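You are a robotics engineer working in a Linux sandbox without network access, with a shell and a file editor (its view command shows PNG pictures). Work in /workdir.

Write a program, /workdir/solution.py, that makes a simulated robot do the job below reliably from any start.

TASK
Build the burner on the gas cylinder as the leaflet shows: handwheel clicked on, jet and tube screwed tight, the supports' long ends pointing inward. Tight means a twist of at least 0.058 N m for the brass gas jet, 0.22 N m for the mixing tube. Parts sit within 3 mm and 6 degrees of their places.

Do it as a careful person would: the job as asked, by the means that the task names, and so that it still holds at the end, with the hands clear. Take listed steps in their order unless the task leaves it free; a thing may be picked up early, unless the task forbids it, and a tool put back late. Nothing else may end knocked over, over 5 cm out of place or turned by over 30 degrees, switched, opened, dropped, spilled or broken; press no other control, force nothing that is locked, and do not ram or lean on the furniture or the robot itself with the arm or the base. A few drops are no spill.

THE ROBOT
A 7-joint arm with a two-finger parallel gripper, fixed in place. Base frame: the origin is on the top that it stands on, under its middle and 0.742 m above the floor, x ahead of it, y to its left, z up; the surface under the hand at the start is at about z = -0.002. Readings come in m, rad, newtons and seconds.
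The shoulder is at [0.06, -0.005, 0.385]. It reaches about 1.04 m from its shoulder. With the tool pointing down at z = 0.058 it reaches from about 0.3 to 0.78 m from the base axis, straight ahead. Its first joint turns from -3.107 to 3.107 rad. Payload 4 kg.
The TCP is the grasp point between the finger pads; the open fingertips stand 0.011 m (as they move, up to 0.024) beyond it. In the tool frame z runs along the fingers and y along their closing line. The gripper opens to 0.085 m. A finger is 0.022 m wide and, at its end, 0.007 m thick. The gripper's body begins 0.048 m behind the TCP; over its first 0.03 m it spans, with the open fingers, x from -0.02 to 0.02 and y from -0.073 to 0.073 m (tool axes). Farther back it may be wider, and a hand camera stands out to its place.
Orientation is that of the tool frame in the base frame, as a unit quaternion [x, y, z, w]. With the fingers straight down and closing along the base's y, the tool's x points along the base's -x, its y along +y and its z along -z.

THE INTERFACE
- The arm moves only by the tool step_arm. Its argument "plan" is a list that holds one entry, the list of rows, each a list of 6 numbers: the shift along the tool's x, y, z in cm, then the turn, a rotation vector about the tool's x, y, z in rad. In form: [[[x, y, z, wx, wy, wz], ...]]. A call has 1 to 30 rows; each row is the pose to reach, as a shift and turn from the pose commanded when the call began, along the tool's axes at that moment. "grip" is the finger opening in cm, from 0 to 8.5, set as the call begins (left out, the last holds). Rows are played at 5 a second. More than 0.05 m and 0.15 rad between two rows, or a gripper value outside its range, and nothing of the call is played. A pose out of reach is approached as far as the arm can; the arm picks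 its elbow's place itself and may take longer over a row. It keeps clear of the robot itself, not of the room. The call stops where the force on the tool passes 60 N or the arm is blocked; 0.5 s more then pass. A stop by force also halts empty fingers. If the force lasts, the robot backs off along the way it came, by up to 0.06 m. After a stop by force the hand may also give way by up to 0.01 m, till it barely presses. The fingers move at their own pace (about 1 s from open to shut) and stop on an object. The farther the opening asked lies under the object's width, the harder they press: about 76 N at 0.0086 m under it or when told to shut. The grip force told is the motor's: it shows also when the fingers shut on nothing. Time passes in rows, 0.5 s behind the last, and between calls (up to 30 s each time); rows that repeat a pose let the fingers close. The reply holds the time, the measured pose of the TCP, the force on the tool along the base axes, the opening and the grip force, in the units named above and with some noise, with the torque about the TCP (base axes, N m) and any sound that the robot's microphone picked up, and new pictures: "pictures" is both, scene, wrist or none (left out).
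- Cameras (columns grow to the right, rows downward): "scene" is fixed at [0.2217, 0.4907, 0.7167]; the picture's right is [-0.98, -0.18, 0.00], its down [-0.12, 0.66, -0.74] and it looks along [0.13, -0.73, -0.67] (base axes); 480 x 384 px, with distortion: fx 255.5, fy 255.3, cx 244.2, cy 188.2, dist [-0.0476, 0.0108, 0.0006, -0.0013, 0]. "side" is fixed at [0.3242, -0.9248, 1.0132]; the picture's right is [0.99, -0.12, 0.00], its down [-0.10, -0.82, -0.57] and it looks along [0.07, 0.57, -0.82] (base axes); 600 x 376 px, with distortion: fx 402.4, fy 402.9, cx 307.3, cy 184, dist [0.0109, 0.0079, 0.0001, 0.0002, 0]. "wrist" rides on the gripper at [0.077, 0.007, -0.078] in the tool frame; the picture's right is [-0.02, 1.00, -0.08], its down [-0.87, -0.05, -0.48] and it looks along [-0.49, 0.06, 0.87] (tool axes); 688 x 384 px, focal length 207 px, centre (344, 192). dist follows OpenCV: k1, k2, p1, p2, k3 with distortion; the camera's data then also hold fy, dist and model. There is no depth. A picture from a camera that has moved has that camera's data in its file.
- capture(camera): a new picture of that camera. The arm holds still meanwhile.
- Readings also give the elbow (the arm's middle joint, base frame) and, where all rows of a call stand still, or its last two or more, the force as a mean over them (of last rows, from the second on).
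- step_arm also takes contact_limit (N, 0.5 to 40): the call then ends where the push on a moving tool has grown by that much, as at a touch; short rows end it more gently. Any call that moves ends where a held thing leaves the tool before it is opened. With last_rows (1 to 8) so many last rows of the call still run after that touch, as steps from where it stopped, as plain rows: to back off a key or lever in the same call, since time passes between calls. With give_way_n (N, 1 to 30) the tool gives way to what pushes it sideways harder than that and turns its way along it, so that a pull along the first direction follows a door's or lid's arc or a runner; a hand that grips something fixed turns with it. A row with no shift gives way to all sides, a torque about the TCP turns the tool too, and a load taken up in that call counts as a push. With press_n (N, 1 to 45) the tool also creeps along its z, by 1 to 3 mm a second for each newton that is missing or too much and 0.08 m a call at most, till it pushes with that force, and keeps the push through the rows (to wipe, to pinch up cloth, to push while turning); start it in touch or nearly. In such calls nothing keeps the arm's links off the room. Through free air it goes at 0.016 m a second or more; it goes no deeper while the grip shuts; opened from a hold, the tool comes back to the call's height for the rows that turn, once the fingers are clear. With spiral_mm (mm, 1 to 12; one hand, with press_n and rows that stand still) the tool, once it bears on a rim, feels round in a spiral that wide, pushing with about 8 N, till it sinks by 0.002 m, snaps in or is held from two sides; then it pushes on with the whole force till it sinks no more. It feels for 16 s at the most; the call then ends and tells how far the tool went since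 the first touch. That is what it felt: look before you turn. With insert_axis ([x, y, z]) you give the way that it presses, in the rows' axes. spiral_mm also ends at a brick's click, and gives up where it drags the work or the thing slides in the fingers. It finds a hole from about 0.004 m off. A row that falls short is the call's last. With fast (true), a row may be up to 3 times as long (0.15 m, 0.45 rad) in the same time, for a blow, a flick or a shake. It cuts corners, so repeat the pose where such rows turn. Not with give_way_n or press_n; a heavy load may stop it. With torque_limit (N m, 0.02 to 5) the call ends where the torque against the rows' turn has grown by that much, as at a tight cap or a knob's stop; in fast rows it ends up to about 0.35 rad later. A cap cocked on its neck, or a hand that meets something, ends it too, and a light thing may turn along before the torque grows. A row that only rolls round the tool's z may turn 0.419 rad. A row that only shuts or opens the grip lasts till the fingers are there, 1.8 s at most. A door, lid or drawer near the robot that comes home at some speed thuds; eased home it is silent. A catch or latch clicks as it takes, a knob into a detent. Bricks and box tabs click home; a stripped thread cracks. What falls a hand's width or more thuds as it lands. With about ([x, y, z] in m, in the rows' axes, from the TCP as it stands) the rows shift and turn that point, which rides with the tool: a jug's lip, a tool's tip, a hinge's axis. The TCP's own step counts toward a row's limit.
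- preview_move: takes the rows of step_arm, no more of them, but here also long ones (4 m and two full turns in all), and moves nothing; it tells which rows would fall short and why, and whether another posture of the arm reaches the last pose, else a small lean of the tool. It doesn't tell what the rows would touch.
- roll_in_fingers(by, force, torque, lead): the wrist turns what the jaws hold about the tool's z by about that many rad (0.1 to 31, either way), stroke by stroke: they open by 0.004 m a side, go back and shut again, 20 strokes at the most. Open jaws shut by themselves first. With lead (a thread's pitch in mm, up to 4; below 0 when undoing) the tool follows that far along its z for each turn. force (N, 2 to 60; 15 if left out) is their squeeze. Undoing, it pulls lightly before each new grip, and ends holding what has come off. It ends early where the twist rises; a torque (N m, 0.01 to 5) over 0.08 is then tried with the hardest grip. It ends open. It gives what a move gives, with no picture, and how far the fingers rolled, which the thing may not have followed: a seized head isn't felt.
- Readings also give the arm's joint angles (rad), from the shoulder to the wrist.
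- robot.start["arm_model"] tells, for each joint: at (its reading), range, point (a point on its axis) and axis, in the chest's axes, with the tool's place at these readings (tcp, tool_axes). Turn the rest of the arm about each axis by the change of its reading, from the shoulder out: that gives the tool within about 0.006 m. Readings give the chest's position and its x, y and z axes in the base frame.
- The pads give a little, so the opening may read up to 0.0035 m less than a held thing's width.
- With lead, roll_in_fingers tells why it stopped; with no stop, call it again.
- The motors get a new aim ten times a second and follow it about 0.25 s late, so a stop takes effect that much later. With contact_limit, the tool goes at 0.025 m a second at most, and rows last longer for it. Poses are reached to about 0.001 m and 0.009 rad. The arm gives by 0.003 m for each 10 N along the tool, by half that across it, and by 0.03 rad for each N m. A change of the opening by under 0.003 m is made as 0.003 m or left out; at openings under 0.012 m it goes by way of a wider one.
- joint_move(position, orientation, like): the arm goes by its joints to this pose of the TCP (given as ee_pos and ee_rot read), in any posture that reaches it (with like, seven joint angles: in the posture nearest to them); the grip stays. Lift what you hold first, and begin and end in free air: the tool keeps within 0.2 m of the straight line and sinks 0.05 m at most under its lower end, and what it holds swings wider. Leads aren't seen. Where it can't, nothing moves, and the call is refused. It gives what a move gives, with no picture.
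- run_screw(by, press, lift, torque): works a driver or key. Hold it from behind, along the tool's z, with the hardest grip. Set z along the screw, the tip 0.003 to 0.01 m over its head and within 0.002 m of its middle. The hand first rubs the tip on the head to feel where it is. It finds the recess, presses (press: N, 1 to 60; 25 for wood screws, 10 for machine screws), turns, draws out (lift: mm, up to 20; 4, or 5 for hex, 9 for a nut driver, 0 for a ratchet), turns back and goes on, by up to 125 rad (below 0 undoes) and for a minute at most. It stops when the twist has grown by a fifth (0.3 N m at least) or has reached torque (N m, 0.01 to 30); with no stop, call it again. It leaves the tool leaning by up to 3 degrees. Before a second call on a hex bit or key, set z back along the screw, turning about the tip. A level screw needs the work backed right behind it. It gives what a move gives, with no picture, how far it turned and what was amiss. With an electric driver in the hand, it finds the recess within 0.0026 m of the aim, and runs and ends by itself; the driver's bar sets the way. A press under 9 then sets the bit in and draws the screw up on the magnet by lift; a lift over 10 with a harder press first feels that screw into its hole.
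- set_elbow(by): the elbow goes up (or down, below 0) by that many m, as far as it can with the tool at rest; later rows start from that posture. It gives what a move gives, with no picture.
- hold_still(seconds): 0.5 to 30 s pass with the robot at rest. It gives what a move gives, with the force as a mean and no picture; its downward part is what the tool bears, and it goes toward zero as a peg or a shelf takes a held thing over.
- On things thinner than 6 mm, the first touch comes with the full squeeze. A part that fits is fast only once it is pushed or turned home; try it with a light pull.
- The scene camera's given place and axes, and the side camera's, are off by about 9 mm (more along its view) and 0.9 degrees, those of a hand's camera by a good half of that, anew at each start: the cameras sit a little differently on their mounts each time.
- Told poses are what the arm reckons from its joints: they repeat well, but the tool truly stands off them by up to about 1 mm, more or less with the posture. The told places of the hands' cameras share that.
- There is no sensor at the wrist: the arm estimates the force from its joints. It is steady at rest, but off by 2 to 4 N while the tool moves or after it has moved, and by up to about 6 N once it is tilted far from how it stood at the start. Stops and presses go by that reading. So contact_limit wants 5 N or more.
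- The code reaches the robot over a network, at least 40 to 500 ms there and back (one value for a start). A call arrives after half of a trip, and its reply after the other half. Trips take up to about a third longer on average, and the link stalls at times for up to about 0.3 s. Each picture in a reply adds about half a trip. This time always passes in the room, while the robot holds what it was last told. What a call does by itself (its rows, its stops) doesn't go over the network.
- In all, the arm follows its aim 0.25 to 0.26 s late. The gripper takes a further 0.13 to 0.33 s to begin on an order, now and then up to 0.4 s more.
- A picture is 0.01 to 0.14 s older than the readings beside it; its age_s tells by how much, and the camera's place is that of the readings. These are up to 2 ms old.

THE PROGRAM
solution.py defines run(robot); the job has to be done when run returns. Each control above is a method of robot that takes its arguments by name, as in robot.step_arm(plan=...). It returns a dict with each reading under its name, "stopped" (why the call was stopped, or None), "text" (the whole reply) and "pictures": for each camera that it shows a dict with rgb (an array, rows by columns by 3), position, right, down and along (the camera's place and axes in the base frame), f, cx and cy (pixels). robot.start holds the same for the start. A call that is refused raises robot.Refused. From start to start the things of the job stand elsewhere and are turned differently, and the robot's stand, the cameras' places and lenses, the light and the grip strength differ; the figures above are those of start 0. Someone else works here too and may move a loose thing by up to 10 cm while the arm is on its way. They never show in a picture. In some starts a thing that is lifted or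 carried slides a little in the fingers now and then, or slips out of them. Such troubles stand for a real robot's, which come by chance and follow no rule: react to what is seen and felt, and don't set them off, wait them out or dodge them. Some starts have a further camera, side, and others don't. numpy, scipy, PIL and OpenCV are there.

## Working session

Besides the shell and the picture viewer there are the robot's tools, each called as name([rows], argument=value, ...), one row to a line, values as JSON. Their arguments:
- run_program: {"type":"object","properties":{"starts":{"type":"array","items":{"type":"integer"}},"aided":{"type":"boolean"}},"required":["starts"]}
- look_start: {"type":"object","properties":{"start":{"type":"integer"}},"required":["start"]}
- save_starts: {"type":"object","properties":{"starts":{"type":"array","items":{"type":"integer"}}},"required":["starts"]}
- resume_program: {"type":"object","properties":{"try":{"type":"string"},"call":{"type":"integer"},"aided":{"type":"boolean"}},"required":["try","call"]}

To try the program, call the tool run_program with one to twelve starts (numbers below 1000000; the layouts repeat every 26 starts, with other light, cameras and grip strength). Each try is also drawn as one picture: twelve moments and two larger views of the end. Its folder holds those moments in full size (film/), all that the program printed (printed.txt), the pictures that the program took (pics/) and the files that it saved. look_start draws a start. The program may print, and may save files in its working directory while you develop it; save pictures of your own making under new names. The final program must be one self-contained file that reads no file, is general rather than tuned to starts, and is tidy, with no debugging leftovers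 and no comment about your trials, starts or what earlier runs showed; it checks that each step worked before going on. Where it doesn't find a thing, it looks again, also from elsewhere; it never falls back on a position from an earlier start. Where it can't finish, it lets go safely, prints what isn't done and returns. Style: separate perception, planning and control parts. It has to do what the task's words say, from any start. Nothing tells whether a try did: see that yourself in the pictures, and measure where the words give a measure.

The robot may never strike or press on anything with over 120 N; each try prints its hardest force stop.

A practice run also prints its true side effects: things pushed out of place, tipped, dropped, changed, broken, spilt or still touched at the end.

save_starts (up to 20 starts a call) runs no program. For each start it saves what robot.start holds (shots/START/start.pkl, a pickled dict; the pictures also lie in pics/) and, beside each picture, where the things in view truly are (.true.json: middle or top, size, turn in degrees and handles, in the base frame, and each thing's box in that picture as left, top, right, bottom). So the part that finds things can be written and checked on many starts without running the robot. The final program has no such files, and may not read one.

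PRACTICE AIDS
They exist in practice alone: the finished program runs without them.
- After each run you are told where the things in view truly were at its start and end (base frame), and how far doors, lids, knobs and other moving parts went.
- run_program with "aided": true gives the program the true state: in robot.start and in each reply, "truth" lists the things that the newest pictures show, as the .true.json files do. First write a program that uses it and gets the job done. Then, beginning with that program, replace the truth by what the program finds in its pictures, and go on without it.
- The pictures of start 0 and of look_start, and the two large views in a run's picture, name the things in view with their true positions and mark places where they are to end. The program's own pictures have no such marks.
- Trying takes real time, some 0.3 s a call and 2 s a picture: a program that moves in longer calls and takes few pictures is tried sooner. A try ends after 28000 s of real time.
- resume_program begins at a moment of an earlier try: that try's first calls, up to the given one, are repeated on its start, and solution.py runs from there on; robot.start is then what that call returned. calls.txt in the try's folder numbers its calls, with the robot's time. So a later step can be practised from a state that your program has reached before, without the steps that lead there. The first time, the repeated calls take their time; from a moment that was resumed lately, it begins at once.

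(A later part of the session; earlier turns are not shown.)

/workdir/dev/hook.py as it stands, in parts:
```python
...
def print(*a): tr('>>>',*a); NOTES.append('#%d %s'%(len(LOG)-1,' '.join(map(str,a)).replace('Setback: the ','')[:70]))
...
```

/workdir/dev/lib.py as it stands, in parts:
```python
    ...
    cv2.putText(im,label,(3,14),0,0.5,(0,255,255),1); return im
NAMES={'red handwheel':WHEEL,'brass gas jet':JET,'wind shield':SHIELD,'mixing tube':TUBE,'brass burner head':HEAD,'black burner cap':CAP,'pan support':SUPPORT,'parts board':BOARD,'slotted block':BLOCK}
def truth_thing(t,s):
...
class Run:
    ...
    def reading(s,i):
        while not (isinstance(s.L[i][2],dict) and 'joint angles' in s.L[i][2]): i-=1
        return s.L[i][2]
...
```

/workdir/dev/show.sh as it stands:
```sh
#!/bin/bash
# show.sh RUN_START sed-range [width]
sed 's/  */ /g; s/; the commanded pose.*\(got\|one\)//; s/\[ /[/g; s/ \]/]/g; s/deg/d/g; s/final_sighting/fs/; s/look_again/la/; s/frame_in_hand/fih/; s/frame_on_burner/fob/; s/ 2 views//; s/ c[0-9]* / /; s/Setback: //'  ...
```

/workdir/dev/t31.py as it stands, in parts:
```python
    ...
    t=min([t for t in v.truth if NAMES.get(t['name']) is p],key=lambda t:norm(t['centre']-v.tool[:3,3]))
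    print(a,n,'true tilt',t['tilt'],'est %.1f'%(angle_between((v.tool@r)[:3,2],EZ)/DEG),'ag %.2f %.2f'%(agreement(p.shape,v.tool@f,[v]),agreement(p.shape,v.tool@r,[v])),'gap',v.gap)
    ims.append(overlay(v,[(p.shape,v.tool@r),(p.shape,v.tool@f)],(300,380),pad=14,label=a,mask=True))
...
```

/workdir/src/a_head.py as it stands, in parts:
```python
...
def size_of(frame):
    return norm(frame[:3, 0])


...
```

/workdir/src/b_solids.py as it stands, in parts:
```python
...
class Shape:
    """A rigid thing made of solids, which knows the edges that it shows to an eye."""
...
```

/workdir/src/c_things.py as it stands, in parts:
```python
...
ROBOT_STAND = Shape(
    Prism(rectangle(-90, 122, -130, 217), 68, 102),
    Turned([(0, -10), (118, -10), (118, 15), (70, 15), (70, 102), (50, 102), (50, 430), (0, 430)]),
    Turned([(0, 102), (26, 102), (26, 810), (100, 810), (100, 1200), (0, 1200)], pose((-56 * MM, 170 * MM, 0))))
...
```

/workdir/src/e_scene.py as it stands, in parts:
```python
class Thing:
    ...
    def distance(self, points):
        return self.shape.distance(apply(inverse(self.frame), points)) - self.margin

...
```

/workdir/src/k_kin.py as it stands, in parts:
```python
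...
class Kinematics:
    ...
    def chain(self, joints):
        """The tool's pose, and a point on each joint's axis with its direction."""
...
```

```bash
cd /workdir; dev/show.sh 023_67 '/^#28[0-9]/,$p' 165 | grep -v take_stock | head -60; echo; dev/show.sh 023_66 '/^#33[0-9]/,$p' 165 | head -50
```

```text
#280 t848 fob burner cap ag 0.80 [-0.4 -0.1 -1.] 0.8d err [-0.3 -1.4 -0.3] 0.8d
#280 t848 do_step ===== burner cap
#285 t857 la pan support ag 0.63 at [0.485 0.009 0.057] moved [0.4 0.3 -0.4] 0.1d err [0.8 -1. -0.] 0.4d
#285 t857 pick pan support grip 0 cost 0.1 0.1 tilts [3, 0]
#288 t866 fs ag 0.76 [-0.2 0.4 -0.2] 0.0d err [0.6 -0.6 -0.2] 0.4d
#293 t876 joint_move stopped: the held thing left the tool [0.0, 0.4, -2.0]
#293 t876 >>> the pan support isn't in the fingers.
#299 t886 la pan support ag 0.76 at [0.379 -0.034 0.057] moved [0.5 -0.2 0.2] 0.1d err [0.5 -0.6 0.1] 0.5d
#299 t886 pick pan support grip 0 cost 0.3 0.3 tilts [3, 0]
#303 t893 fs ag 0.76 [-0.4 0.2 -0.2] 0.0d err [0.1 -0.6 -0.1] 1.1d
#308 t906 joint_move heard: thud, thud | stopped: the held thing left the tool [-1.5, 0.5, 4.4]
#308 t906 >>> the pan support isn't in the fingers.
#314 t917 la pan support ag 0.69 at [0.379 -0.033 0.057] moved [0.1 0.2 -0.] 0.2d err [0.6 -0.3 0.1] 1.2d
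#314 t917 pick pan support grip 0 cost 0.5 0.5 tilts [6, 9]
#317 t923 fs ag 0.78 [-0.4 0.7 -0.2] 0.0d err [0.2 0.3 -0.1] 1.2d
#324 t939 fih gap 5.5 ag 0.68>0.72 [-0. -0.1 -0.5] 0.1d err [-0.8 -1.2 0.4] 0.4d was err [-0.8 -1.1 -0.1] 0.3d
#329 t948 step_arm stopped in row 17: TOUCH [-0.6, -0.1, 0.3]
#329 t948 insert True at [-0.1 0. 1.] 0.3d F [-0.6, -0.1, 0.3]
#336 t965 fob pan support ag 0.63 [-0.2 1.7 0.] 2.4d err [-0.6 -1.4 0.6] 0.4d
#336 t965 do_step ===== pan support
#364 t1034 la pan support ag 0.73 at [0.466 0.058 0.012] moved [0.4 -0. -0.5] 0.3d err [1. -1. 0.2] 1.0d
#364 t1034 pick pan support grip 0 cost 1.6 0.9 tilts [45, 27]
#368 t1047 fs ag 0.72 [-0.2 0.5 -1.5] 0.0d err [0.8 -0.6 -1.3] 1.0d
#372 t1055 step_arm stopped in row 5: the held thing left the tool [1.1, 1.8, -0.9]
#372 t1055 >>> the pan support isn't in the fingers.
#379 t1070 la pan support ag 0.74 at [0.466 0.058 0.012] moved [-0.4 0.4 0.1] 1.7d err [0.6 -0.7 0.3] 0.3d
#379 t1070 pick pan support grip 0 cost 2.0 1.1 tilts [46, 27]
#383 t1084 fs ag 0.72 [-0.1 0.3 -0.9] 0.0d err [0.5 -0.4 -0.6] 0.3d
#389 t1099 joint_move heard: thud | stopped: the held thing left the tool [-1.8, 2.3, 0.2]
#389 t1099 >>> the pan support isn't in the fingers.
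#407 t1148 la pan support ag 0.67 at [0.558 0.02 0.] moved [0.2 1.6 -3.1] 1.3d err [0.2 0. -1.7] 96.2d
#407 t1148 detour grip 2 cost 2.3 3.3 tilts [7, 0]
#407 t1148 pick pan support grip 2 cost 2.3 3.3 tilts [7, 0]
#410 t1167 fs ag 0.49 [0.9 -0.5 0.1] 0.0d err [1.1 -0.5 -1.6] 96.2d
#426 t1205 la pan support ag 0.73 at [0.29 -0.321 -0.005] moved [-0.5 -0.9 -0.3] 0.3d err [-0.5 -0.9 -0.3] 90.0d
#426 t1205 detour None
#426 t1205 >>> no hold was found on the pan support.
#431 t1224 la pan support ag 0.71 at [0.29 -0.321 -0.005] moved [0.4 -0.3 0.6] 0.1d err [-0.1 -1.1 0.3] 90.0d
#431 t1224 pick pan support grip 2 cost 5.8 2.8 tilts [54, 36]
#437 t1244 fs ag 0.62 [0.1 1.8 -0.8] 0.0d err [-0. 0.6 -0.5] 90.0d
#446 t1279 fih gap 13.3 ag 0.32>0.60 [-0.1 -0.4 0.2] 0.6d err [0.2 -0.8 1.1] 0.6d was err [0.3 -0.4 1.2] 0.4d
#451 t1288 step_arm stopped in row 18: TOUCH [0.6, 1.3, 0.3]
#451 t1288 insert True at [0.1 0.3 1.3] 0.1d F [0.6, 1.3, 0.3]
#459 t1308 fob pan support ag 0.65 [-1.1 -0.9 0.3] 2.7d err [-0.1 -0.8 1.] 0.8d
#459 t1308 do_step ===== pan support
#510 t1421 >>> the pan support wasn't found.
#559 t1534 >>> the pan support wasn't found.
#608 t1651 >>> the pan support wasn't found.
#657 t1768 >>> the pan support wasn't found.
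#673 t1819 la pan support NONE
#700 t1881 >>> the pan support wasn't found.
#751 t2014 >>> the pan support wasn't found.
#752 t2023 >>> the camera can't be brought near enough.
#753 t2031 >>> the camera can't be brought near enough.
#754 t2039 >>> Stopped: the pan support couldn't be put on. Not done: pan support.

#332 t1006 fob burner cap ag 0.77 [-0.2 -1. -0.5] 0.6d err [0.1 -0.1 -0.4] 0.6d
#332 t1006 do_step ===== burner cap
#338 t1016 la pan support ag 0.68 at [0.053 0.307 0.062] moved [13.1 55.8 0.7] 3.0d err [-0.8 0.5 0.3] 2.1d
#338 t1016 pick pan support grip 0 cost 1.4 0.3 tilts [13, 18]
#342 t1035 fs ag 0.68 [0.6 -0.4 -0.5] 0.0d err [-0.2 0.1 -0.2] 2.1d
#347 t1046 joint_move stopped: the held thing left the tool [2.2, -0.5, 2.3]
#347 t1046 >>> the pan support isn't in the fingers.
#353 t1058 la pan support ag 0.61 at [0.07 0.367 0.062] moved [0.6 1. 0.6] 2.9d err [0.2 -0.1 -0.] 1.0d
#353 t1058 pick pan support grip 0 cost 0.2 0.5 tilts [6, 0]
#356 t1082 fs ag 0.79 [-0.5 -0. -0.2] 0.0d err [-0.2 -0.1 -0.2] 1.0d
#364 t1098 fih gap 6.0 ag 0.33>0.50 [-0.1 0.2 0.5] 0.4d err [0. -0.5 3.1] 0.8d was err [-0.1 -0.5 3.6] 1.2d
#369 t1106 step_arm stopped in row 15: TOUCH [0.1, -0.3, 0.3]
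#370 t1123 step_arm the tool went since the first touch: [-0.0002, 0.0021, 0.0] [-1.0, -4.0, 10.5]
#370 t1123 press 8 N at [368.7 182.3 281.6]
#371 t1124 insert True at [-0.1 1. 4.2] 1.0d F [-0.4, -3.8, 7.8]
#378 t1139 fob pan support ag 0.73 [-1. 0.7 0.7] 1.6d err [-0.5 0.6 -0.3] 0.4d
#378 t1139 do_step ===== pan support
#383 t1151 la pan support ag 0.70 at [0.068 0.342 0.017] moved [-0.8 0. -0.2] 1.4d err [0. -0.5 1.2] 0.5d
#383 t1151 pick pan support grip 0 cost 1.0 1.4 tilts [37, 36]
#385 t1160 REFUSED joint_move it found no way there; nothing moved
#387 t1163 REFUSED joint_move it found no way there; nothing moved
#390 t1165 REFUSED joint_move it found no way there; nothing moved
#390 t1165 >>> the robot refused a move: it found no way there; nothing moved.
#396 t1175 la pan support ag 0.57 at [0.067 0.341 0.014] moved [-0.9 -1.9 -3.6] 5.8d err [-0.9 -2.4 -2.3] 5.8d
#396 t1175 pick pan support grip 0 cost 1.3 1.1 tilts [42, 27]
#398 t1185 REFUSED joint_move it found no way there; nothing moved
#401 t1189 REFUSED joint_move it found no way there; nothing moved
#403 t1190 REFUSED joint_move it found no way there; nothing moved
#403 t1190 >>> the robot refused a move: it found no way there; nothing moved.
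#409 t1201 la pan support ag 0.74 at [0.068 0.342 0.016] moved [0.6 1.7 2.] 5.3d err [-0.3 -0.8 -0.4] 0.6d
#409 t1201 pick pan support grip 0 cost 2.4 0.7 tilts [55, 18]
#412 t1216 REFUSED joint_move it found no way there; nothing moved
#415 t1220 REFUSED joint_move it found no way there; nothing moved
#417 t1221 REFUSED joint_move it found no way there; nothing moved
#417 t1221 >>> the robot refused a move: it found no way there; nothing moved.
#423 t1240 la pan support ag 0.73 at [0.068 0.342 0.016] moved [0.5 0.1 0.6] 0.3d err [0.2 -0.7 0.3] 0.4d
#423 t1240 pick pan support grip 0 cost 1.8 1.2 tilts [46, 27]
#426 t1254 REFUSED joint_move it found no way there; nothing moved
#428 t1258 REFUSED joint_move it found no way there; nothing moved
#430 t1260 REFUSED joint_move it found no way there; nothing moved
#430 t1260 >>> the robot refused a move: it found no way there; nothing moved.
#436 t1271 la pan support ag 0.76 at [0.068 0.342 0.016] moved [-0.4 0.1 -0.4] 0.5d err [-0.1 -0.6 -0.1] 0.4d
#436 t1271 pick pan support grip 0 cost 1.1 1.5 tilts [37, 36]
#438 t1285 REFUSED joint_move it found no way there; nothing moved
#441 t1292 REFUSED joint_move it found no way there; nothing moved
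#443 t1294 REFUSED joint_move it found no way there; nothing moved
#443 t1294 >>> the robot refused a move: it found no way there; nothing moved.
#449 t1309 la pan support ag 0.77 at [0.068 0.342 0.016] moved [-0.3 -0.1 0.] 0.6d err [-0.4 -0.6 -0.1] 0.3d
#449 t1309 pick pan support grip 0 cost 3.3 0.8 tilts [55, 18]
#452 t1324 REFUSED joint_move it found no way there; nothing moved
```

```bash
cd /workdir/dev && cat > calls.py <<'EOF'
from lib import *
for a in sys.argv[1:]:
    d,k0,k1=a.split(':'); R=Run(d); print(d)
    for i in range(int(k0),int(k1)+1):
        n,k,o=R.L[i]
        if isinstance(o,str): print(' ',i,n,'REFUSED',np.round(k.get('position',0),3),np.round(k.get('like',0),2)); continue
        if n=='capture': continue
        print(' ',i,n,'t%.1f'%o['time'],np.round(o['ee_pos'],3),'gap %.1f f %.0f'%(o['finger_gap']*1000,o['finger_force']),o['contact_force'],(o['stopped'] or '')[:40],np.round(o['joint angles'],2) if os.environ.get('Q') else '')
EOF
python calls.py 023_67:289:293 023_67:304:308 023_67:369:372 023_67:384:389 023_66:343:347 023_64:346:351; Q=1 python calls.py 023_66:382:390
```

```text
023_67
  289 step_arm t868.9 [ 0.488 -0.001  0.12 ] gap 19.5 f 0 [1.5, 1.4, 0.5]  
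  290 step_arm t870.4 [ 0.489 -0.001  0.112] gap 19.5 f 0 [1.0, 1.5, 0.6]  
  291 step_arm t872.2 [ 0.489 -0.001  0.112] gap 5.5 f 75 [1.0, 1.3, 0.7]  
  292 step_arm t874.0 [ 0.489 -0.001  0.162] gap 2.0 f 0 [0.7, 0.8, 0.2]  
  293 joint_move t876.1 [ 0.489 -0.001  0.162] gap 0.0 f 61 [0.0, 0.4, -2.0] the held thing left the tool; the comman 
023_67
  304 step_arm t895.7 [ 0.435 -0.021  0.12 ] gap 20.3 f 0 [2.2, 2.2, -1.4]  
  305 step_arm t897.2 [ 0.436 -0.023  0.112] gap 20.3 f 0 [1.0, 2.6, 0.0]  
  306 step_arm t899.0 [ 0.435 -0.022  0.112] gap 5.5 f 75 [0.7, 2.6, -0.3]  
  307 step_arm t900.7 [ 0.436 -0.022  0.163] gap 5.5 f 76 [0.9, 1.7, -2.7]  
  308 joint_move t905.6 [ 0.716 -0.039  0.619] gap 0.0 f 56 [-1.5, 0.5, 4.4] the held thing left the tool; the comman 
023_67
  369 step_arm t1050.2 [0.448 0.107 0.055] gap 19.5 f 0 [-0.8, 1.6, 0.6]  
  370 step_arm t1051.7 [0.451 0.102 0.048] gap 19.5 f 0 [1.0, 1.8, 1.0]  
  371 step_arm t1053.5 [0.451 0.103 0.049] gap 5.9 f 76 [1.2, 1.4, 0.6]  
  372 step_arm t1055.3 [0.451 0.102 0.098] gap 0.0 f 51 [1.1, 1.8, -0.9] stopped in row 5: the held thing left th 
023_67
  384 step_arm t1087.2 [0.45  0.109 0.055] gap 19.5 f 0 [1.4, 2.1, 0.8]  
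  385 step_arm t1088.8 [0.451 0.104 0.048] gap 19.1 f 0 [0.3, 1.3, 0.6]  
  386 step_arm t1090.5 [0.451 0.103 0.048] gap 5.9 f 75 [0.8, 0.8, 2.7]  
  387 step_arm t1092.3 [0.451 0.103 0.099] gap 5.9 f 64 [1.4, 0.1, -2.4]  
  388 joint_move t1094.5 [0.451 0.104 0.218] gap 5.9 f 75 [1.3, 2.5, -3.4]  
  389 joint_move t1099.1 [0.549 0.023 0.254] gap 0.0 f 54 [-1.8, 2.3, 0.2] the held thing left the tool; the comman 
023_66
  343 step_arm t1037.9 [0.068 0.301 0.128] gap 20.0 f 0 [1.5, 0.6, 0.9]  
  344 step_arm t1039.4 [0.066 0.301 0.119] gap 20.0 f 0 [1.7, -0.6, -0.3]  
  345 step_arm t1041.1 [0.066 0.301 0.119] gap 6.0 f 66 [1.7, -0.4, -0.4]  
  346 step_arm t1043.0 [0.067 0.301 0.17 ] gap 6.0 f 66 [2.3, 0.0, -2.5]  
  347 joint_move t1046.4 [0.135 0.352 0.216] gap 0.0 f 51 [2.2, -0.5, 2.3] the held thing left the tool; the comman 
023_64
  346 step_arm t995.9 [0.589 0.186 0.328] gap 20.0 f 0 [-1.0, -0.8, 3.5]  
  347 joint_move t1001.8 [0.599 0.19  0.302] gap 20.0 f 0 [1.4, 1.1, 2.3]  
  349 step_arm t1004.1 [0.585 0.176 0.268] gap 20.0 f 0 [-0.1, 3.1, 2.4]  
  350 step_arm t1005.5 [0.584 0.174 0.258] gap 20.0 f 0 [0.7, 2.2, 2.2]  
  351 step_arm t1006.9 [0.584 0.174 0.258] gap 0.0 f 69 [0.7, 2.1, 2.1]  
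023_66
  382 joint_move t1150.6 [0.066 0.356 0.158] gap 85.2 f 0 [1.3, -1.2, -0.4]  [ 1.52  0.53 -0.04  2.14  0.05  0.47  1.01]
  384 step_arm t1160.3 [0.066 0.356 0.158] gap 20.0 f 0 [1.6, -1.6, -0.2]  [ 1.52  0.53 -0.04  2.14  0.06  0.46  1.01]
  385 joint_move REFUSED [-0.02   0.41   0.153] [2.04 0.84 0.   1.62 0.43 1.1  0.37]
  386 joint_move t1162.7 [0.022 0.377 0.145] gap 20.0 f 0 [-0.2, -0.3, 0.7]  [ 1.75  0.69 -0.06  1.88  0.27  0.79  0.67]
  387 joint_move REFUSED [-0.02   0.41   0.153] [2.04 0.84 0.   1.62 0.43 1.1  0.37]
  388 joint_move t1164.1 [0.009 0.388 0.145] gap 20.0 f 0 [0.5, -0.4, -0.3]  [ 1.84  0.74 -0.05  1.79  0.33  0.9   0.56]
  389 joint_move t1165.3 [-0.004  0.399  0.148] gap 20.0 f 0 [0.3, -0.1, -0.7]  [ 1.96  0.79 -0.01  1.71  0.37  1.    0.48]
  390 joint_move REFUSED [-0.02   0.41   0.153] [2.04 0.84 0.   1.62 0.43 1.1  0.37]
```

```bash
cd /workdir/runs/023_start66 && ls film | head -30; python -c "
import cv2
im=cv2.imread('film.png'); print(im.shape)
h=im.shape[0]; cv2.imwrite('/workdir/dev/v.png',im[int(h*0.55):])"
```

```text
00_0s.png
01_37s.png
02_97s.png
03_130s.png
04_183s.png
05_277s.png
06_397s.png
07_552s.png
08_767s.png
09_962s.png
10_1322s.png
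11_1400s.png
(1000, 1280, 3)
```

View /workdir/dev/v.png

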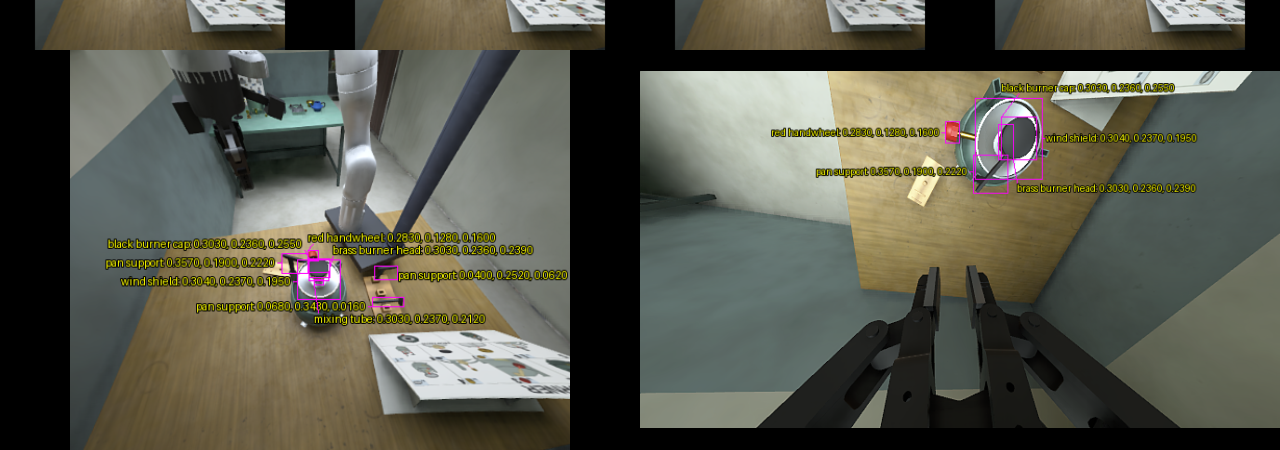

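```bash
cd /workdir/dev && cat > t35.py <<'EOF'
from lib import *
pole=Shape(ROBOT_STAND.solids[2])
for d in sorted(sum([glob.glob(f'../runs/{a}_*/states.pkl') for a in sys.argv[1:]],[])):
    R=Run(d.split('/')[2]); ok=[]; bad=[]
    def dist(q):
        _,P,_=R.kin.chain(np.array(q)); return pole.distance(np.linspace(P[1],P[3],20)).min()
    for n,k,o in R.L:
        if n=='joint_move': (bad if isinstance(o,str) else ok).append((round(dist(k['like'])*1000),np.round(k['like'],2).tolist()))
    print(R.d,min(ok),sorted({(b[0],b[1][0],b[1][1]) for b in bad}))
print(R.kin.points, R.kin.low,R.kin.high)
EOF
python t35.py 021 022 023 | tail -22
```

```text
022_start63 (118, [0.85, -0.06, 0.0, 2.06, 0.0, 1.14, 1.25]) []
022_start64 (125, [0.96, 0.4, 0.0, 1.54, -0.19, 1.46, 1.71]) []
022_start65 (60, [1.77, 0.65, 0.0, 1.1, 0.13, 1.67, -1.77]) [(163, 0.46, 0.31)]
022_start66 (82, [1.17, 0.19, 0.0, 2.12, 0.42, 0.85, 1.68]) []
022_start67 (83, [-0.67, -0.06, 0.0, 2.06, 0.0, 1.15, 2.24]) [(168, -1.04, 0.15)]
022_start70 (112, [0.59, -0.05, 0.0, 2.1, -0.0, 1.09, 0.98]) []
022_start76 (85, [-1.02, -0.05, 0.0, 2.08, 0.0, 1.11, -1.07]) [(182, -0.57, 0.99)]
023_start53 (101, [0.96, 0.24, 0.01, 1.92, 0.0, 0.98, 1.41]) []
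023_start57 (74, [-0.98, -0.08, 0.0, 2.06, -0.0, 1.16, 2.02]) [(179, -1.25, 0.53), (180, -0.95, 0.82)]
023_start64 (76, [1.27, 0.18, 0.0, 1.81, 0.0, 1.15, 0.83]) [(183, -0.26, 0.82), (185, 0.38, 0.44)]
023_start65 (63, [1.75, 1.22, 0.0, 1.1, 0.36, 1.37, 0.45]) [(185, 0.54, 0.52)]
023_start66 (25, [1.95, 0.79, -0.02, 1.71, 0.38, 1.0, 0.47]) [(-12, 2.13, 1.24), (-11, 2.12, 1.23), (-11, 2.13, 1.24), (-4, 2.09, 1.11), (5, 2.05, 0.89), (6, 2.04, 0.84), (6, 2.04, 0.99), (8, 2.03, 0.97), (13, 2.0, 1.14), (15, 2.0, 1.04), (19, 1.98, 1.06), (22, 1.96, 0.86), (23, 1.96, 1.03), (27, 1.94, 0.93), (30, 1.92, 0.91)]
023_start67 (83, [-0.67, -0.06, 0.0, 2.06, 0.0, 1.15, 2.24]) [(182, -0.62, 0.63), (183, -0.27, 0.47)]
023_start70 (77, [-0.89, -0.07, 0.0, 2.12, -0.0, 1.09, 1.41]) []
023_start76 (88, [-0.8, -0.05, 0.0, 2.05, 0.0, 1.13, 1.85]) []
[[ 0.06   0.     0.256]
 [ 0.055 -0.001  0.385]
 [ 0.058 -0.073  0.582]
 [ 0.075 -0.146  0.779]
 [ 0.07  -0.351  0.743]
 [ 0.064 -0.455  0.724]
 [ 0.064 -0.455  0.557]] [-3.054 -2.199 -3.054  0.035 -3.054 -2.042 -3.054] [3.054 2.199 3.054 2.531 3.054 2.042 3.054]
```

```bash
cd /workdir && dev/show.sh 023_65 '/^#14[0-9]/,/^#215/p' 260 | head -24; echo; dev/show.sh 023_57 '/^#6[0-9]/,/^#9[3-9]/p' 150; echo;  dev/show.sh 023_70 '/^#6[0-9]/,/= gas jet/p' 150; echo; dev/show.sh 023_64 '/^#31[0-9]/,/^#39/p' 150
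```

```text
#146 t417 fs ag 0.57 [0.2 -0.4 -0.2] 0.0d err [0.1 -0.5 -0.4] 0.1d
#153 t434 REFUSED joint_move it found no way there; nothing moved
#160 t450 fih gap 23.7 ag 0.48>0.60 [0.8 0.2 0.6] 0.2d err [-0.5 -0.3 0.7] 0.4d was err [-0.7 -0. 1.6] 0.3d
#166 t459 insert True at [-0.3 0.1 1.1] 0.1d F [-1.4, -0.5, 6.4]
#176 t545 roll_in_fingers fingers rolled: 17.628 | strokes: 6 [0.1, -0.1, -0.1]
#177 t605 roll_in_fingers fingers rolled: 12.566 | strokes: 5 [-1.6, -1.9, 1.9]
#178 t666 roll_in_fingers fingers rolled: 12.566 | strokes: 5 [-0.6, -0.8, 1.4]
#178 t666 >>> the mixing tube didn't get tight.
#186 t694 fob mixing tube ag 0.62 [-0.1 0. 0.5] 0.5d err [0.3 -0.3 0.6] 0.5d
#194 t772 roll_in_fingers fingers rolled: 14.312 | strokes: 5 [-1.0, -0.5, 0.1]
#194 t772 >>> the mixing tube didn't get tight.
#203 t794 fob mixing tube ag 0.59 [-0.2 -0.2 0.5] 0.4d err [0.2 -0.5 0.5] 0.4d
#208 t841 roll_in_fingers fingers rolled: 7.435 | strokes: 4 | stopped: the twist at the wrist rose to the torque asked for [-0.4, 0.0, 1.1]
#215 t856 fob mixing tube ag 0.67 [-0.1 0.1 0.4] 0.5d err [0.3 -0.1 0.5] 0.5d

#65 t178 fob handwheel ag 0.58 [-0.6 -0.4 -0.8] 2.4d err [-0.5 0. -0.5] 2.4d
#65 t178 do_step ===== handwheel
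#70 t190 la gas jet ag 0.54 at [0.744 -0.464 0.002] moved [2.2 -1.9 0.1] 163.7d err [0. -0.5 0.7] 1.2d
#70 t190 detour grip 0 cost 0.9 1.4 tilts [27, 27]
#70 t190 pick gas jet grip 0 cost 0.9 1.4 tilts [27, 27]
#73 t202 fs ag 0.52 [-0.2 0.6 0.] 0.0d err [-0.2 0.1 0.7] 1.2d
#89 t243 la gas jet ag 0.53 at [0.23 -0.501 -0.] moved [0.1 -0.7 -1.6] 84.3d err [0.1 -0.7 -1.1] 84.3d
#89 t243 detour None
#89 t243 >>> no hold was found on the gas jet.
#94 t255 la gas jet ag 0.57 at [0.23 -0.5 0.002] moved [-0.4 0.9 1.6] 84.3d err [-0.2 0.2 0.6] 0.9d

#62 t152 fob handwheel ag 0.62 [-0. 0. -0.] 1.5d err [0.5 -0.1 0.7] 1.5d
#62 t152 do_step ===== handwheel
#69 t186 la gas jet ag 0.61 at [0.358 -0.117 0.002] moved [2.7 0.4 0.1] 116.6d err [0.8 -0.1 0.5] 0.8d
#69 t186 detour None
#69 t186 >>> no hold was found on the gas jet.
#76 t222 la gas jet ag 0.58 at [0.358 -0.117 0.001] moved [0.1 0.2 -0.1] 0.1d err [0.9 0.1 0.5] 0.9d
#76 t222 detour grip 1 cost 2.8 1.1 tilts [42, 12]
#76 t222 pick gas jet grip 1 cost 2.8 1.1 tilts [42, 12]
#84 t259 fs NONE err [0.9 0.1 0.5] 0.9d
#84 t259 >>> the gas jet isn't where it was.
#97 t310 la gas jet ag 0.70 at [0.323 -0.038 0.001] moved [-35.1 79.1 0.] 13.6d err [0.9 0.1 0.5] 2.6d
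#104 t340 la gas jet ag 0.65 at [0.323 -0.038 0.002] moved [-0.2 -0.3 0.1] 1.1d err [0.6 -0.1 0.6] 1.5d
#104 t340 pick gas jet grip 0 cost 1.8 2.0 tilts [45, 45]
#109 t371 fs ag 0.65 [0.1 0.1 -0.4] 0.0d err [0.8 -0. 0.2] 1.5d
#117 t393 fih gap 14.4 ag 0.27>0.46 [2.8 -0.1 -4.5] 17.1d err [0.2 1.6 5.3] 17.1d was err [-0.7 0.8 0.1] 0.1d
#122 t399 step_arm stopped in row 4: TOUCH [-0.2, 0.0, -0.3]
#123 t416 step_arm the tool went since the first touch: [-0.0028, 0.0, -0.005] [1.4, 2.7, 5.0]
#123 t416 press 8 N at [427.4 -196.5 219.]
#124 t417 insert False at [-1.5 -0.3 7.3] 0.5d F [1.7, 2.4, 3.0]
#126 t418 fih gap 14.1 ag 0.41>0.46 [-0.2 0. -0.1] 0.1d err [-0.7 -1.3 5.9] 0.2d was err [-0.8 -1.5 5.8] 0.2d
#131 t425 step_arm stopped in row 5: TOUCH [0.0, 0.7, -0.7]
#132 t431 step_arm the tool went since the first touch: [-0.001, -0.0006, -0.0027] | stopped in row 10: it sank and bears again, or is held from two s
#132 t431 press 8 N at [427.2 -197. 218.7]
#133 t432 insert False at [-1.7 -0.2 6.9] 0.2d F [0.3, -0.2, -3.4]
#134 t433 >>> the gas jet didn't go home.
#136 t438 step_arm stopped in row 2: TOUCH [-1.8, -0.2, 0.1]
#144 t452 fob gas jet ag 0.60 [0. 0.1 3.5] 0.8d err [-0.1 0.3 0.6] 0.8d
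#152 t535 roll_in_fingers fingers rolled: 17.453 | strokes: 6 [-0.9, -0.6, -0.8]
#153 t561 roll_in_fingers fingers rolled: 1.798 | strokes: 3 | stopped: the twist at the wrist rose to the torque asked for [0.2, -1.0, -0.4]
#161 t577 fob gas jet ag 0.60 [0.2 -0.2 1.] 0.4d err [0. 0.1 0.] 0.4d
#161 t577 do_step ===== gas jet

#315 t909 fih gap 5.6 ag 0.38>0.77 [-0.1 -0.5 0.2] 0.6d err [-0.8 -1. 9.3] 2.0d was err [-1. -1.5 9.4] 1.8d
#320 t915 step_arm stopped in row 11: TOUCH [2.0, 1.3, 3.8]
#321 t933 step_arm the tool went since the first touch: [-0.0028, 0.0012, 0.0001] [7.8, -7.7, 8.5]
#321 t933 press 8 N at [566.6 135.2 277.3]
#322 t933 insert False at [-2.3 1.3 10.8] 1.5d F [7.8, -7.3, 7.3]
#324 t935 fih gap 5.6 ag 0.54>0.79 [-0.2 -0.4 -0.1] 0.3d err [-3.4 1. 10.3] 5.4d was err [-3.6 0.6 10.1] 5.3d
#329 t940 step_arm stopped in row 4: TOUCH [0.1, -0.1, 1.9]
#330 t958 step_arm the tool went since the first touch: [-0.0028, 0.0058, -0.0147] | stopped in row 10: it sank and bears again, or is held from two s
#330 t958 press 8 N at [566.7 139.2 284.4]
#331 t959 insert False at [-4.3 6.3 18.9] 1.1d F [2.7, -1.9, -0.3]
#332 t960 >>> the pan support didn't go home.
#337 t978 step_arm stopped in row 4: TOUCH [3.3, 0.7, 3.6]
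#345 t993 fob pan support ag 0.30 [10.2 21.6 -4.2] 22.2d err [-133.5 -0.5 194.4] 102.9d
#345 t993 pick pan support grip 0 cost 3.1 0.1 tilts [22, 0]
#348 t1002 fs ag 0.29 [-4.6 -1.1 2.8] 0.0d err [-138.2 -1.6 197.2] 102.9d
#351 t1007 >>> the pan support isn't in the fingers.
#359 t1022 fob pan support NONE err [-143.8 -22.1 198.6] 105.2d
#364 t1030 la pan support ag 0.63 at [0.294 0.016 0.062] moved [0.2 -0.5 -5.1] 0.4d err [0.2 -0.9 -0.3] 0.1d
#364 t1030 pick pan support grip 0 cost 0.6 0.8 tilts [24, 27]
#367 t1038 fs ag 0.61 [-0.5 -0.3 0.6] 0.0d err [-0.3 -1.2 0.3] 0.1d
#374 t1053 fih gap 5.6 ag 0.69>0.72 [0.2 -0.1 0.1] 0.4d err [0.5 -1.2 -0.8] 0.8d was err [0.3 -1.2 -0.6] 0.4d
#379 t1061 step_arm stopped in row 16: TOUCH [2.0, -1.4, 1.4]
#379 t1061 insert True at [0.6 -0.1 1.5] 0.3d F [2.0, -1.4, 1.4]
#386 t1073 fob pan support ag 0.61 [-0.7 0.5 0.2] 1.1d err [-0.5 -1.7 -1.3] 0.3d
#386 t1073 do_step ===== pan support
#391 t1084 la pan support ag 0.74 at [0.7 0.166 0.011] moved [-0.3 5.8 -0.1] 0.6d err [-0.3 -1.2 -1.2] 0.8d
```

```bash
cd /workdir/dev && python - <<'EOF'
from lib import *
R=Run('023_65')
print(R.L[177][2]['text'])
for d in sorted(glob.glob('../runs/02[123]_*/states.pkl')):
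    R=Run(d.split('/')[2]); s=''
    for i,(n,k,o) in enumerate(R.L):
        if n=='roll_in_fingers':
            b=R.reading(i-1); m=[l for l in o['text'].split('\n') if 'rolled' in l or 'strokes' in l]
            s+=' %s%.1f/%s dz%.1f q%.1f%s'%('J' if k['torque']<.3 else 'T',float(m[0].split(':')[1]),m[1].split(':')[1].strip(),1000*(o['ee_pos'][2]-b['ee_pos'][2]),b['joint angles'][6],'!' if o['stopped'] else ',')
    print(R.d.replace('start',''),s)
EOF
```

```text
time: 604.7
ee_pos: [0.2728, 0.418, 0.2384]
ee_rot: [-0.29, 0.957, 0.002, 0.0]
contact_force: [-1.6, -1.9, 1.9]
mean force: [-1.55, -1.85, 1.92]
torque: [0.25, -0.32, -0.19]
finger_gap: 0.0356
finger_force: 0.0
joint angles: [1.693, 0.716, 0.976, 1.71, -0.667, 1.08, -3.056]
elbow: [0.0341, 0.2789, 0.6991]
chest position: [-0.0, -0.0001, 0.3847]
chest axes: [[1.0, 0.0, 0.0], [0.0, 1.0, 0.0], [0.0, 0.0, 1.0]]
fingers rolled: 12.566
strokes: 5
021_52  J15.6/7 dz-2.8 q1.2! T17.6/6 dz-3.0 q1.2, T11.0/6 dz-2.3 q-3.0!
021_56  J17.6/6 dz-2.1 q1.3, J4.7/4 dz-0.2 q-2.9! T17.8/6 dz-2.8 q1.3, T11.9/6 dz-2.0 q-3.1!
021_59  J17.5/6 dz-2.7 q1.3, J0.7/2 dz-0.7 q-2.9! T17.5/6 dz-3.2 q1.3, T8.3/5 dz-1.4 q-2.9!
021_63  J17.6/6 dz-2.6 q1.3, J0.0/2 dz-0.3 q-3.0! T17.6/6 dz-5.1 q1.3, T7.3/6 dz-1.9 q-3.0, T3.4/6 dz0.3 q-1.3!
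022_57  J17.3/6 dz-1.8 q1.2, J3.5/4 dz-1.0 q-2.9! T17.3/6 dz-4.1 q1.2, T3.8/5 dz0.4 q-2.9!
022_63  J17.6/6 dz-2.9 q1.3, J0.0/2 dz0.3 q-3.0! T17.6/6 dz-3.3 q1.3, T12.6/5 dz-0.3 q-3.0, T0.4/2 dz-0.5 q-3.1!
022_64  J16.2/7 dz-1.4 q1.2!
022_65  J16.4/7 dz-3.1 q1.4! T17.6/6 dz-4.2 q1.4, T14.6/7 dz-2.4 q-3.1!
022_66 
022_67  J17.3/6 dz-3.4 q1.2, J0.0/2 dz-0.2 q-3.0! T17.3/6 dz-4.6 q1.2, T8.6/5 dz-2.4 q-3.0!
022_70 
022_76 
023_53  J15.9/8 dz-2.7 q1.4! T17.6/6 dz-3.1 q1.4, T11.0/6 dz-2.3 q-3.1!
023_57  J17.6/6 dz-2.3 q1.4, J3.5/4 dz-0.2 q-3.0! T17.3/6 dz-3.4 q1.2, T7.5/7 dz-0.5 q-2.9, T1.6/5 dz-0.5 q-1.5!
023_64  J15.9/7 dz-2.6 q1.2! T17.5/6 dz-2.6 q1.2, T10.1/6 dz-0.5 q-3.1!
023_65  J16.9/7 dz-1.6 q1.4! T17.6/6 dz-2.8 q1.4, T12.6/5 dz-2.7 q-3.1, T12.6/5 dz0.1 q-3.1, T14.3/5 dz0.9 q1.1, T7.4/4 dz0.4 q1.1!
023_66  J18.0/6 dz-3.2 q1.4, J2.1/3 dz-0.6 q-3.1! T18.0/6 dz-4.2 q1.4, T8.5/5 dz-2.4 q-3.1!
023_67  J17.3/6 dz-4.1 q1.2, J0.2/2 dz0.3 q-3.0! T17.3/6 dz-4.0 q1.2, T8.6/5 dz-2.4 q-3.0!
023_70  J17.5/6 dz-2.9 q1.1, J1.8/3 dz0.0 q-2.9! T17.8/6 dz-2.5 q1.4, T4.7/4 dz-1.5 q-3.0!
023_76  J17.1/7 dz-2.0 q1.4! T17.5/6 dz-3.4 q1.4, T13.3/8 dz-2.3 q-2.9!
```

```bash
cd /workdir/dev && cat > depth.py <<'EOF'
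from lib import *
for d in sorted(sum([glob.glob(f'../runs/{a}*/states.pkl') for a in sys.argv[1:]],[])):
    R=Run(d.split('/')[2]); T={}; hist=[]
    for i,(n,k,o) in enumerate(R.L):
        if n=='capture':
            for t in o.get('truth') or []: T[t['name']]=t
    if 'mixing tube' in T and T['mixing tube']['centre'][2]>.15:
        t,s,j=T['mixing tube'],T['wind shield'],T['brass gas jet']; sc=size_of(R.S[R.keys[0]]['valve'])
        print(R.d.replace('start',''),'%.2f %.2f'%((t['centre'][2]-s['centre'][2])/sc*1000,(j['centre'][2]-s['centre'][2])/sc*1000),end=' | ')
print(t)
EOF
python depth.py 021 022 023; python calls.py 023_65:166:176 | cut -c1-60
```

```text
021_52 16.99 11.00 | 021_56 17.54 12.38 | 021_59 16.67 11.46 | 021_63 17.36 12.25 | 022_57 17.59 12.70 | 022_63 17.39 12.27 | 022_65 17.44 12.59 | 022_67 17.22 12.16 | 023_53 17.57 12.40 | 023_57 17.57 12.69 | 023_64 16.74 11.51 | 023_65 17.42 12.58 | 023_66 16.70 11.79 | 023_67 17.23 12.16 | 023_70 16.18 12.13 | 023_76 16.74 11.82 | {'name': 'mixing tube', 'centre': [0.475, -0.266, 0.215], 'size': [0.031, 0.03, 0.054], 'yaw': 19.0, 'tilt': 0, 'foot_top_z': [0.188, 0.242]}
023_65
  166 step_arm t458.6 [0.285 0.416 0.241] gap 23.7 f 35 [-1.
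  167 step_arm t460.3 [0.285 0.416 0.241] gap 38.0 f 0 [-1.5
  168 step_arm t462.9 [0.32  0.412 0.275] gap 38.0 f 0 [-1.7
  169 joint_move t465.1 [0.33  0.419 0.345] gap 38.0 f 0 [-2
  170 joint_move t472.0 [0.273 0.417 0.294] gap 38.0 f 0 [-0
  171 step_arm t474.4 [0.272 0.418 0.252] gap 38.0 f 0 [-0.6
  172 step_arm t475.9 [0.273 0.418 0.244] gap 38.0 f 0 [0.1,
  173 step_arm t476.8 [0.273 0.418 0.245] gap 38.0 f 0 [0.0,
  174 step_arm t477.6 [0.272 0.419 0.245] gap 38.0 f 0 [-0.6
  175 step_arm t478.6 [0.272 0.417 0.244] gap 38.0 f 0 [-0.4
  176 roll_in_fingers t544.7 [0.272 0.418 0.241] gap 35.6 f 
```

```bash
cd /workdir && for d in runs/023_*; do echo -n "${d##*start}: "; grep frame_on_burner $d/trace.txt | sed 's/.*frame_on_burner [a-z]* *\([a-z]\)[a-z]* ag 0\(.[0-9]*\).*/\1\2/; s/.*NONE.*/N/' | tr '\n' ' '; echo; done; cat dev/t22.py
```

```text
53: l.69 j.63 s.83 t.64 h.75 c.81 s.66 s.57 s.65 c.78 s.63 s.60 s.66 
57: l.58 j.52 s.65 t.53 h.58 c.70 s.49 s.53 s.50 c.62 s.51 s.48 s.48 
64: l.66 j.63 s.79 t.61 h.75 c.78 s.30 N s.61 s.61 N s.67 c.74 s.67 s.65 s.65 
65: l.70 j.63 s.84 t.62 t.59 t.67 h.77 c.83 s.60 s.61 s.63 c.79 s.61 s.65 s.65 
66: l.69 j.65 s.83 t.66 h.77 c.77 s.73 
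67: l.72 j.67 s.84 t.67 h.71 c.80 s.63 s.65 
70: l.62 j.60 j.60 s.82 t.65 h.68 c.74 s.54 s.60 s.57 c.72 s.52 s.60 s.55 
76: l.68 j.70 s.81 t.69 h.82 c.83 s.69 s.63 s.67 c.73 s.60 s.63 s.66 
from lib import *
# false positives of frame_on_burner: next seats in the views of earlier inspections
for d in sys.argv[1:]:
    R=Run(d); ks=sorted(k[1] for k in R.S if not isinstance(k,int) and k[0]=='seat'); out=[]
    for k in ks:
        name,h,r=R.S[('seat',k)]; sc=R.scene(k); vs=[R.view(i) for i in R.caps(0,k)[-2:]]
        idx=min(range(9),key=lambda i:norm((sc.valve@SEATS[i].frame-h).ravel())+(SEATS[i].part.name!=name))
        for j in (idx,idx+1):
            if j>8: continue
            s=SEATS[j]; home=sc.valve@s.frame; f=frame_on_burner(s.part,home,vs)
            th=Thing(s.part.shape,home if f is None else f,part=s.part)
            out.append('%s%s:%s'%('+' if j==idx else '-',s.part.name.split()[-1][:4],'None' if f is None else '%.2f%s'%(agreement(s.part.shape,f,vs),'S' if sits_at(th,home) else '')))
    print(d,' '.join(out))
```

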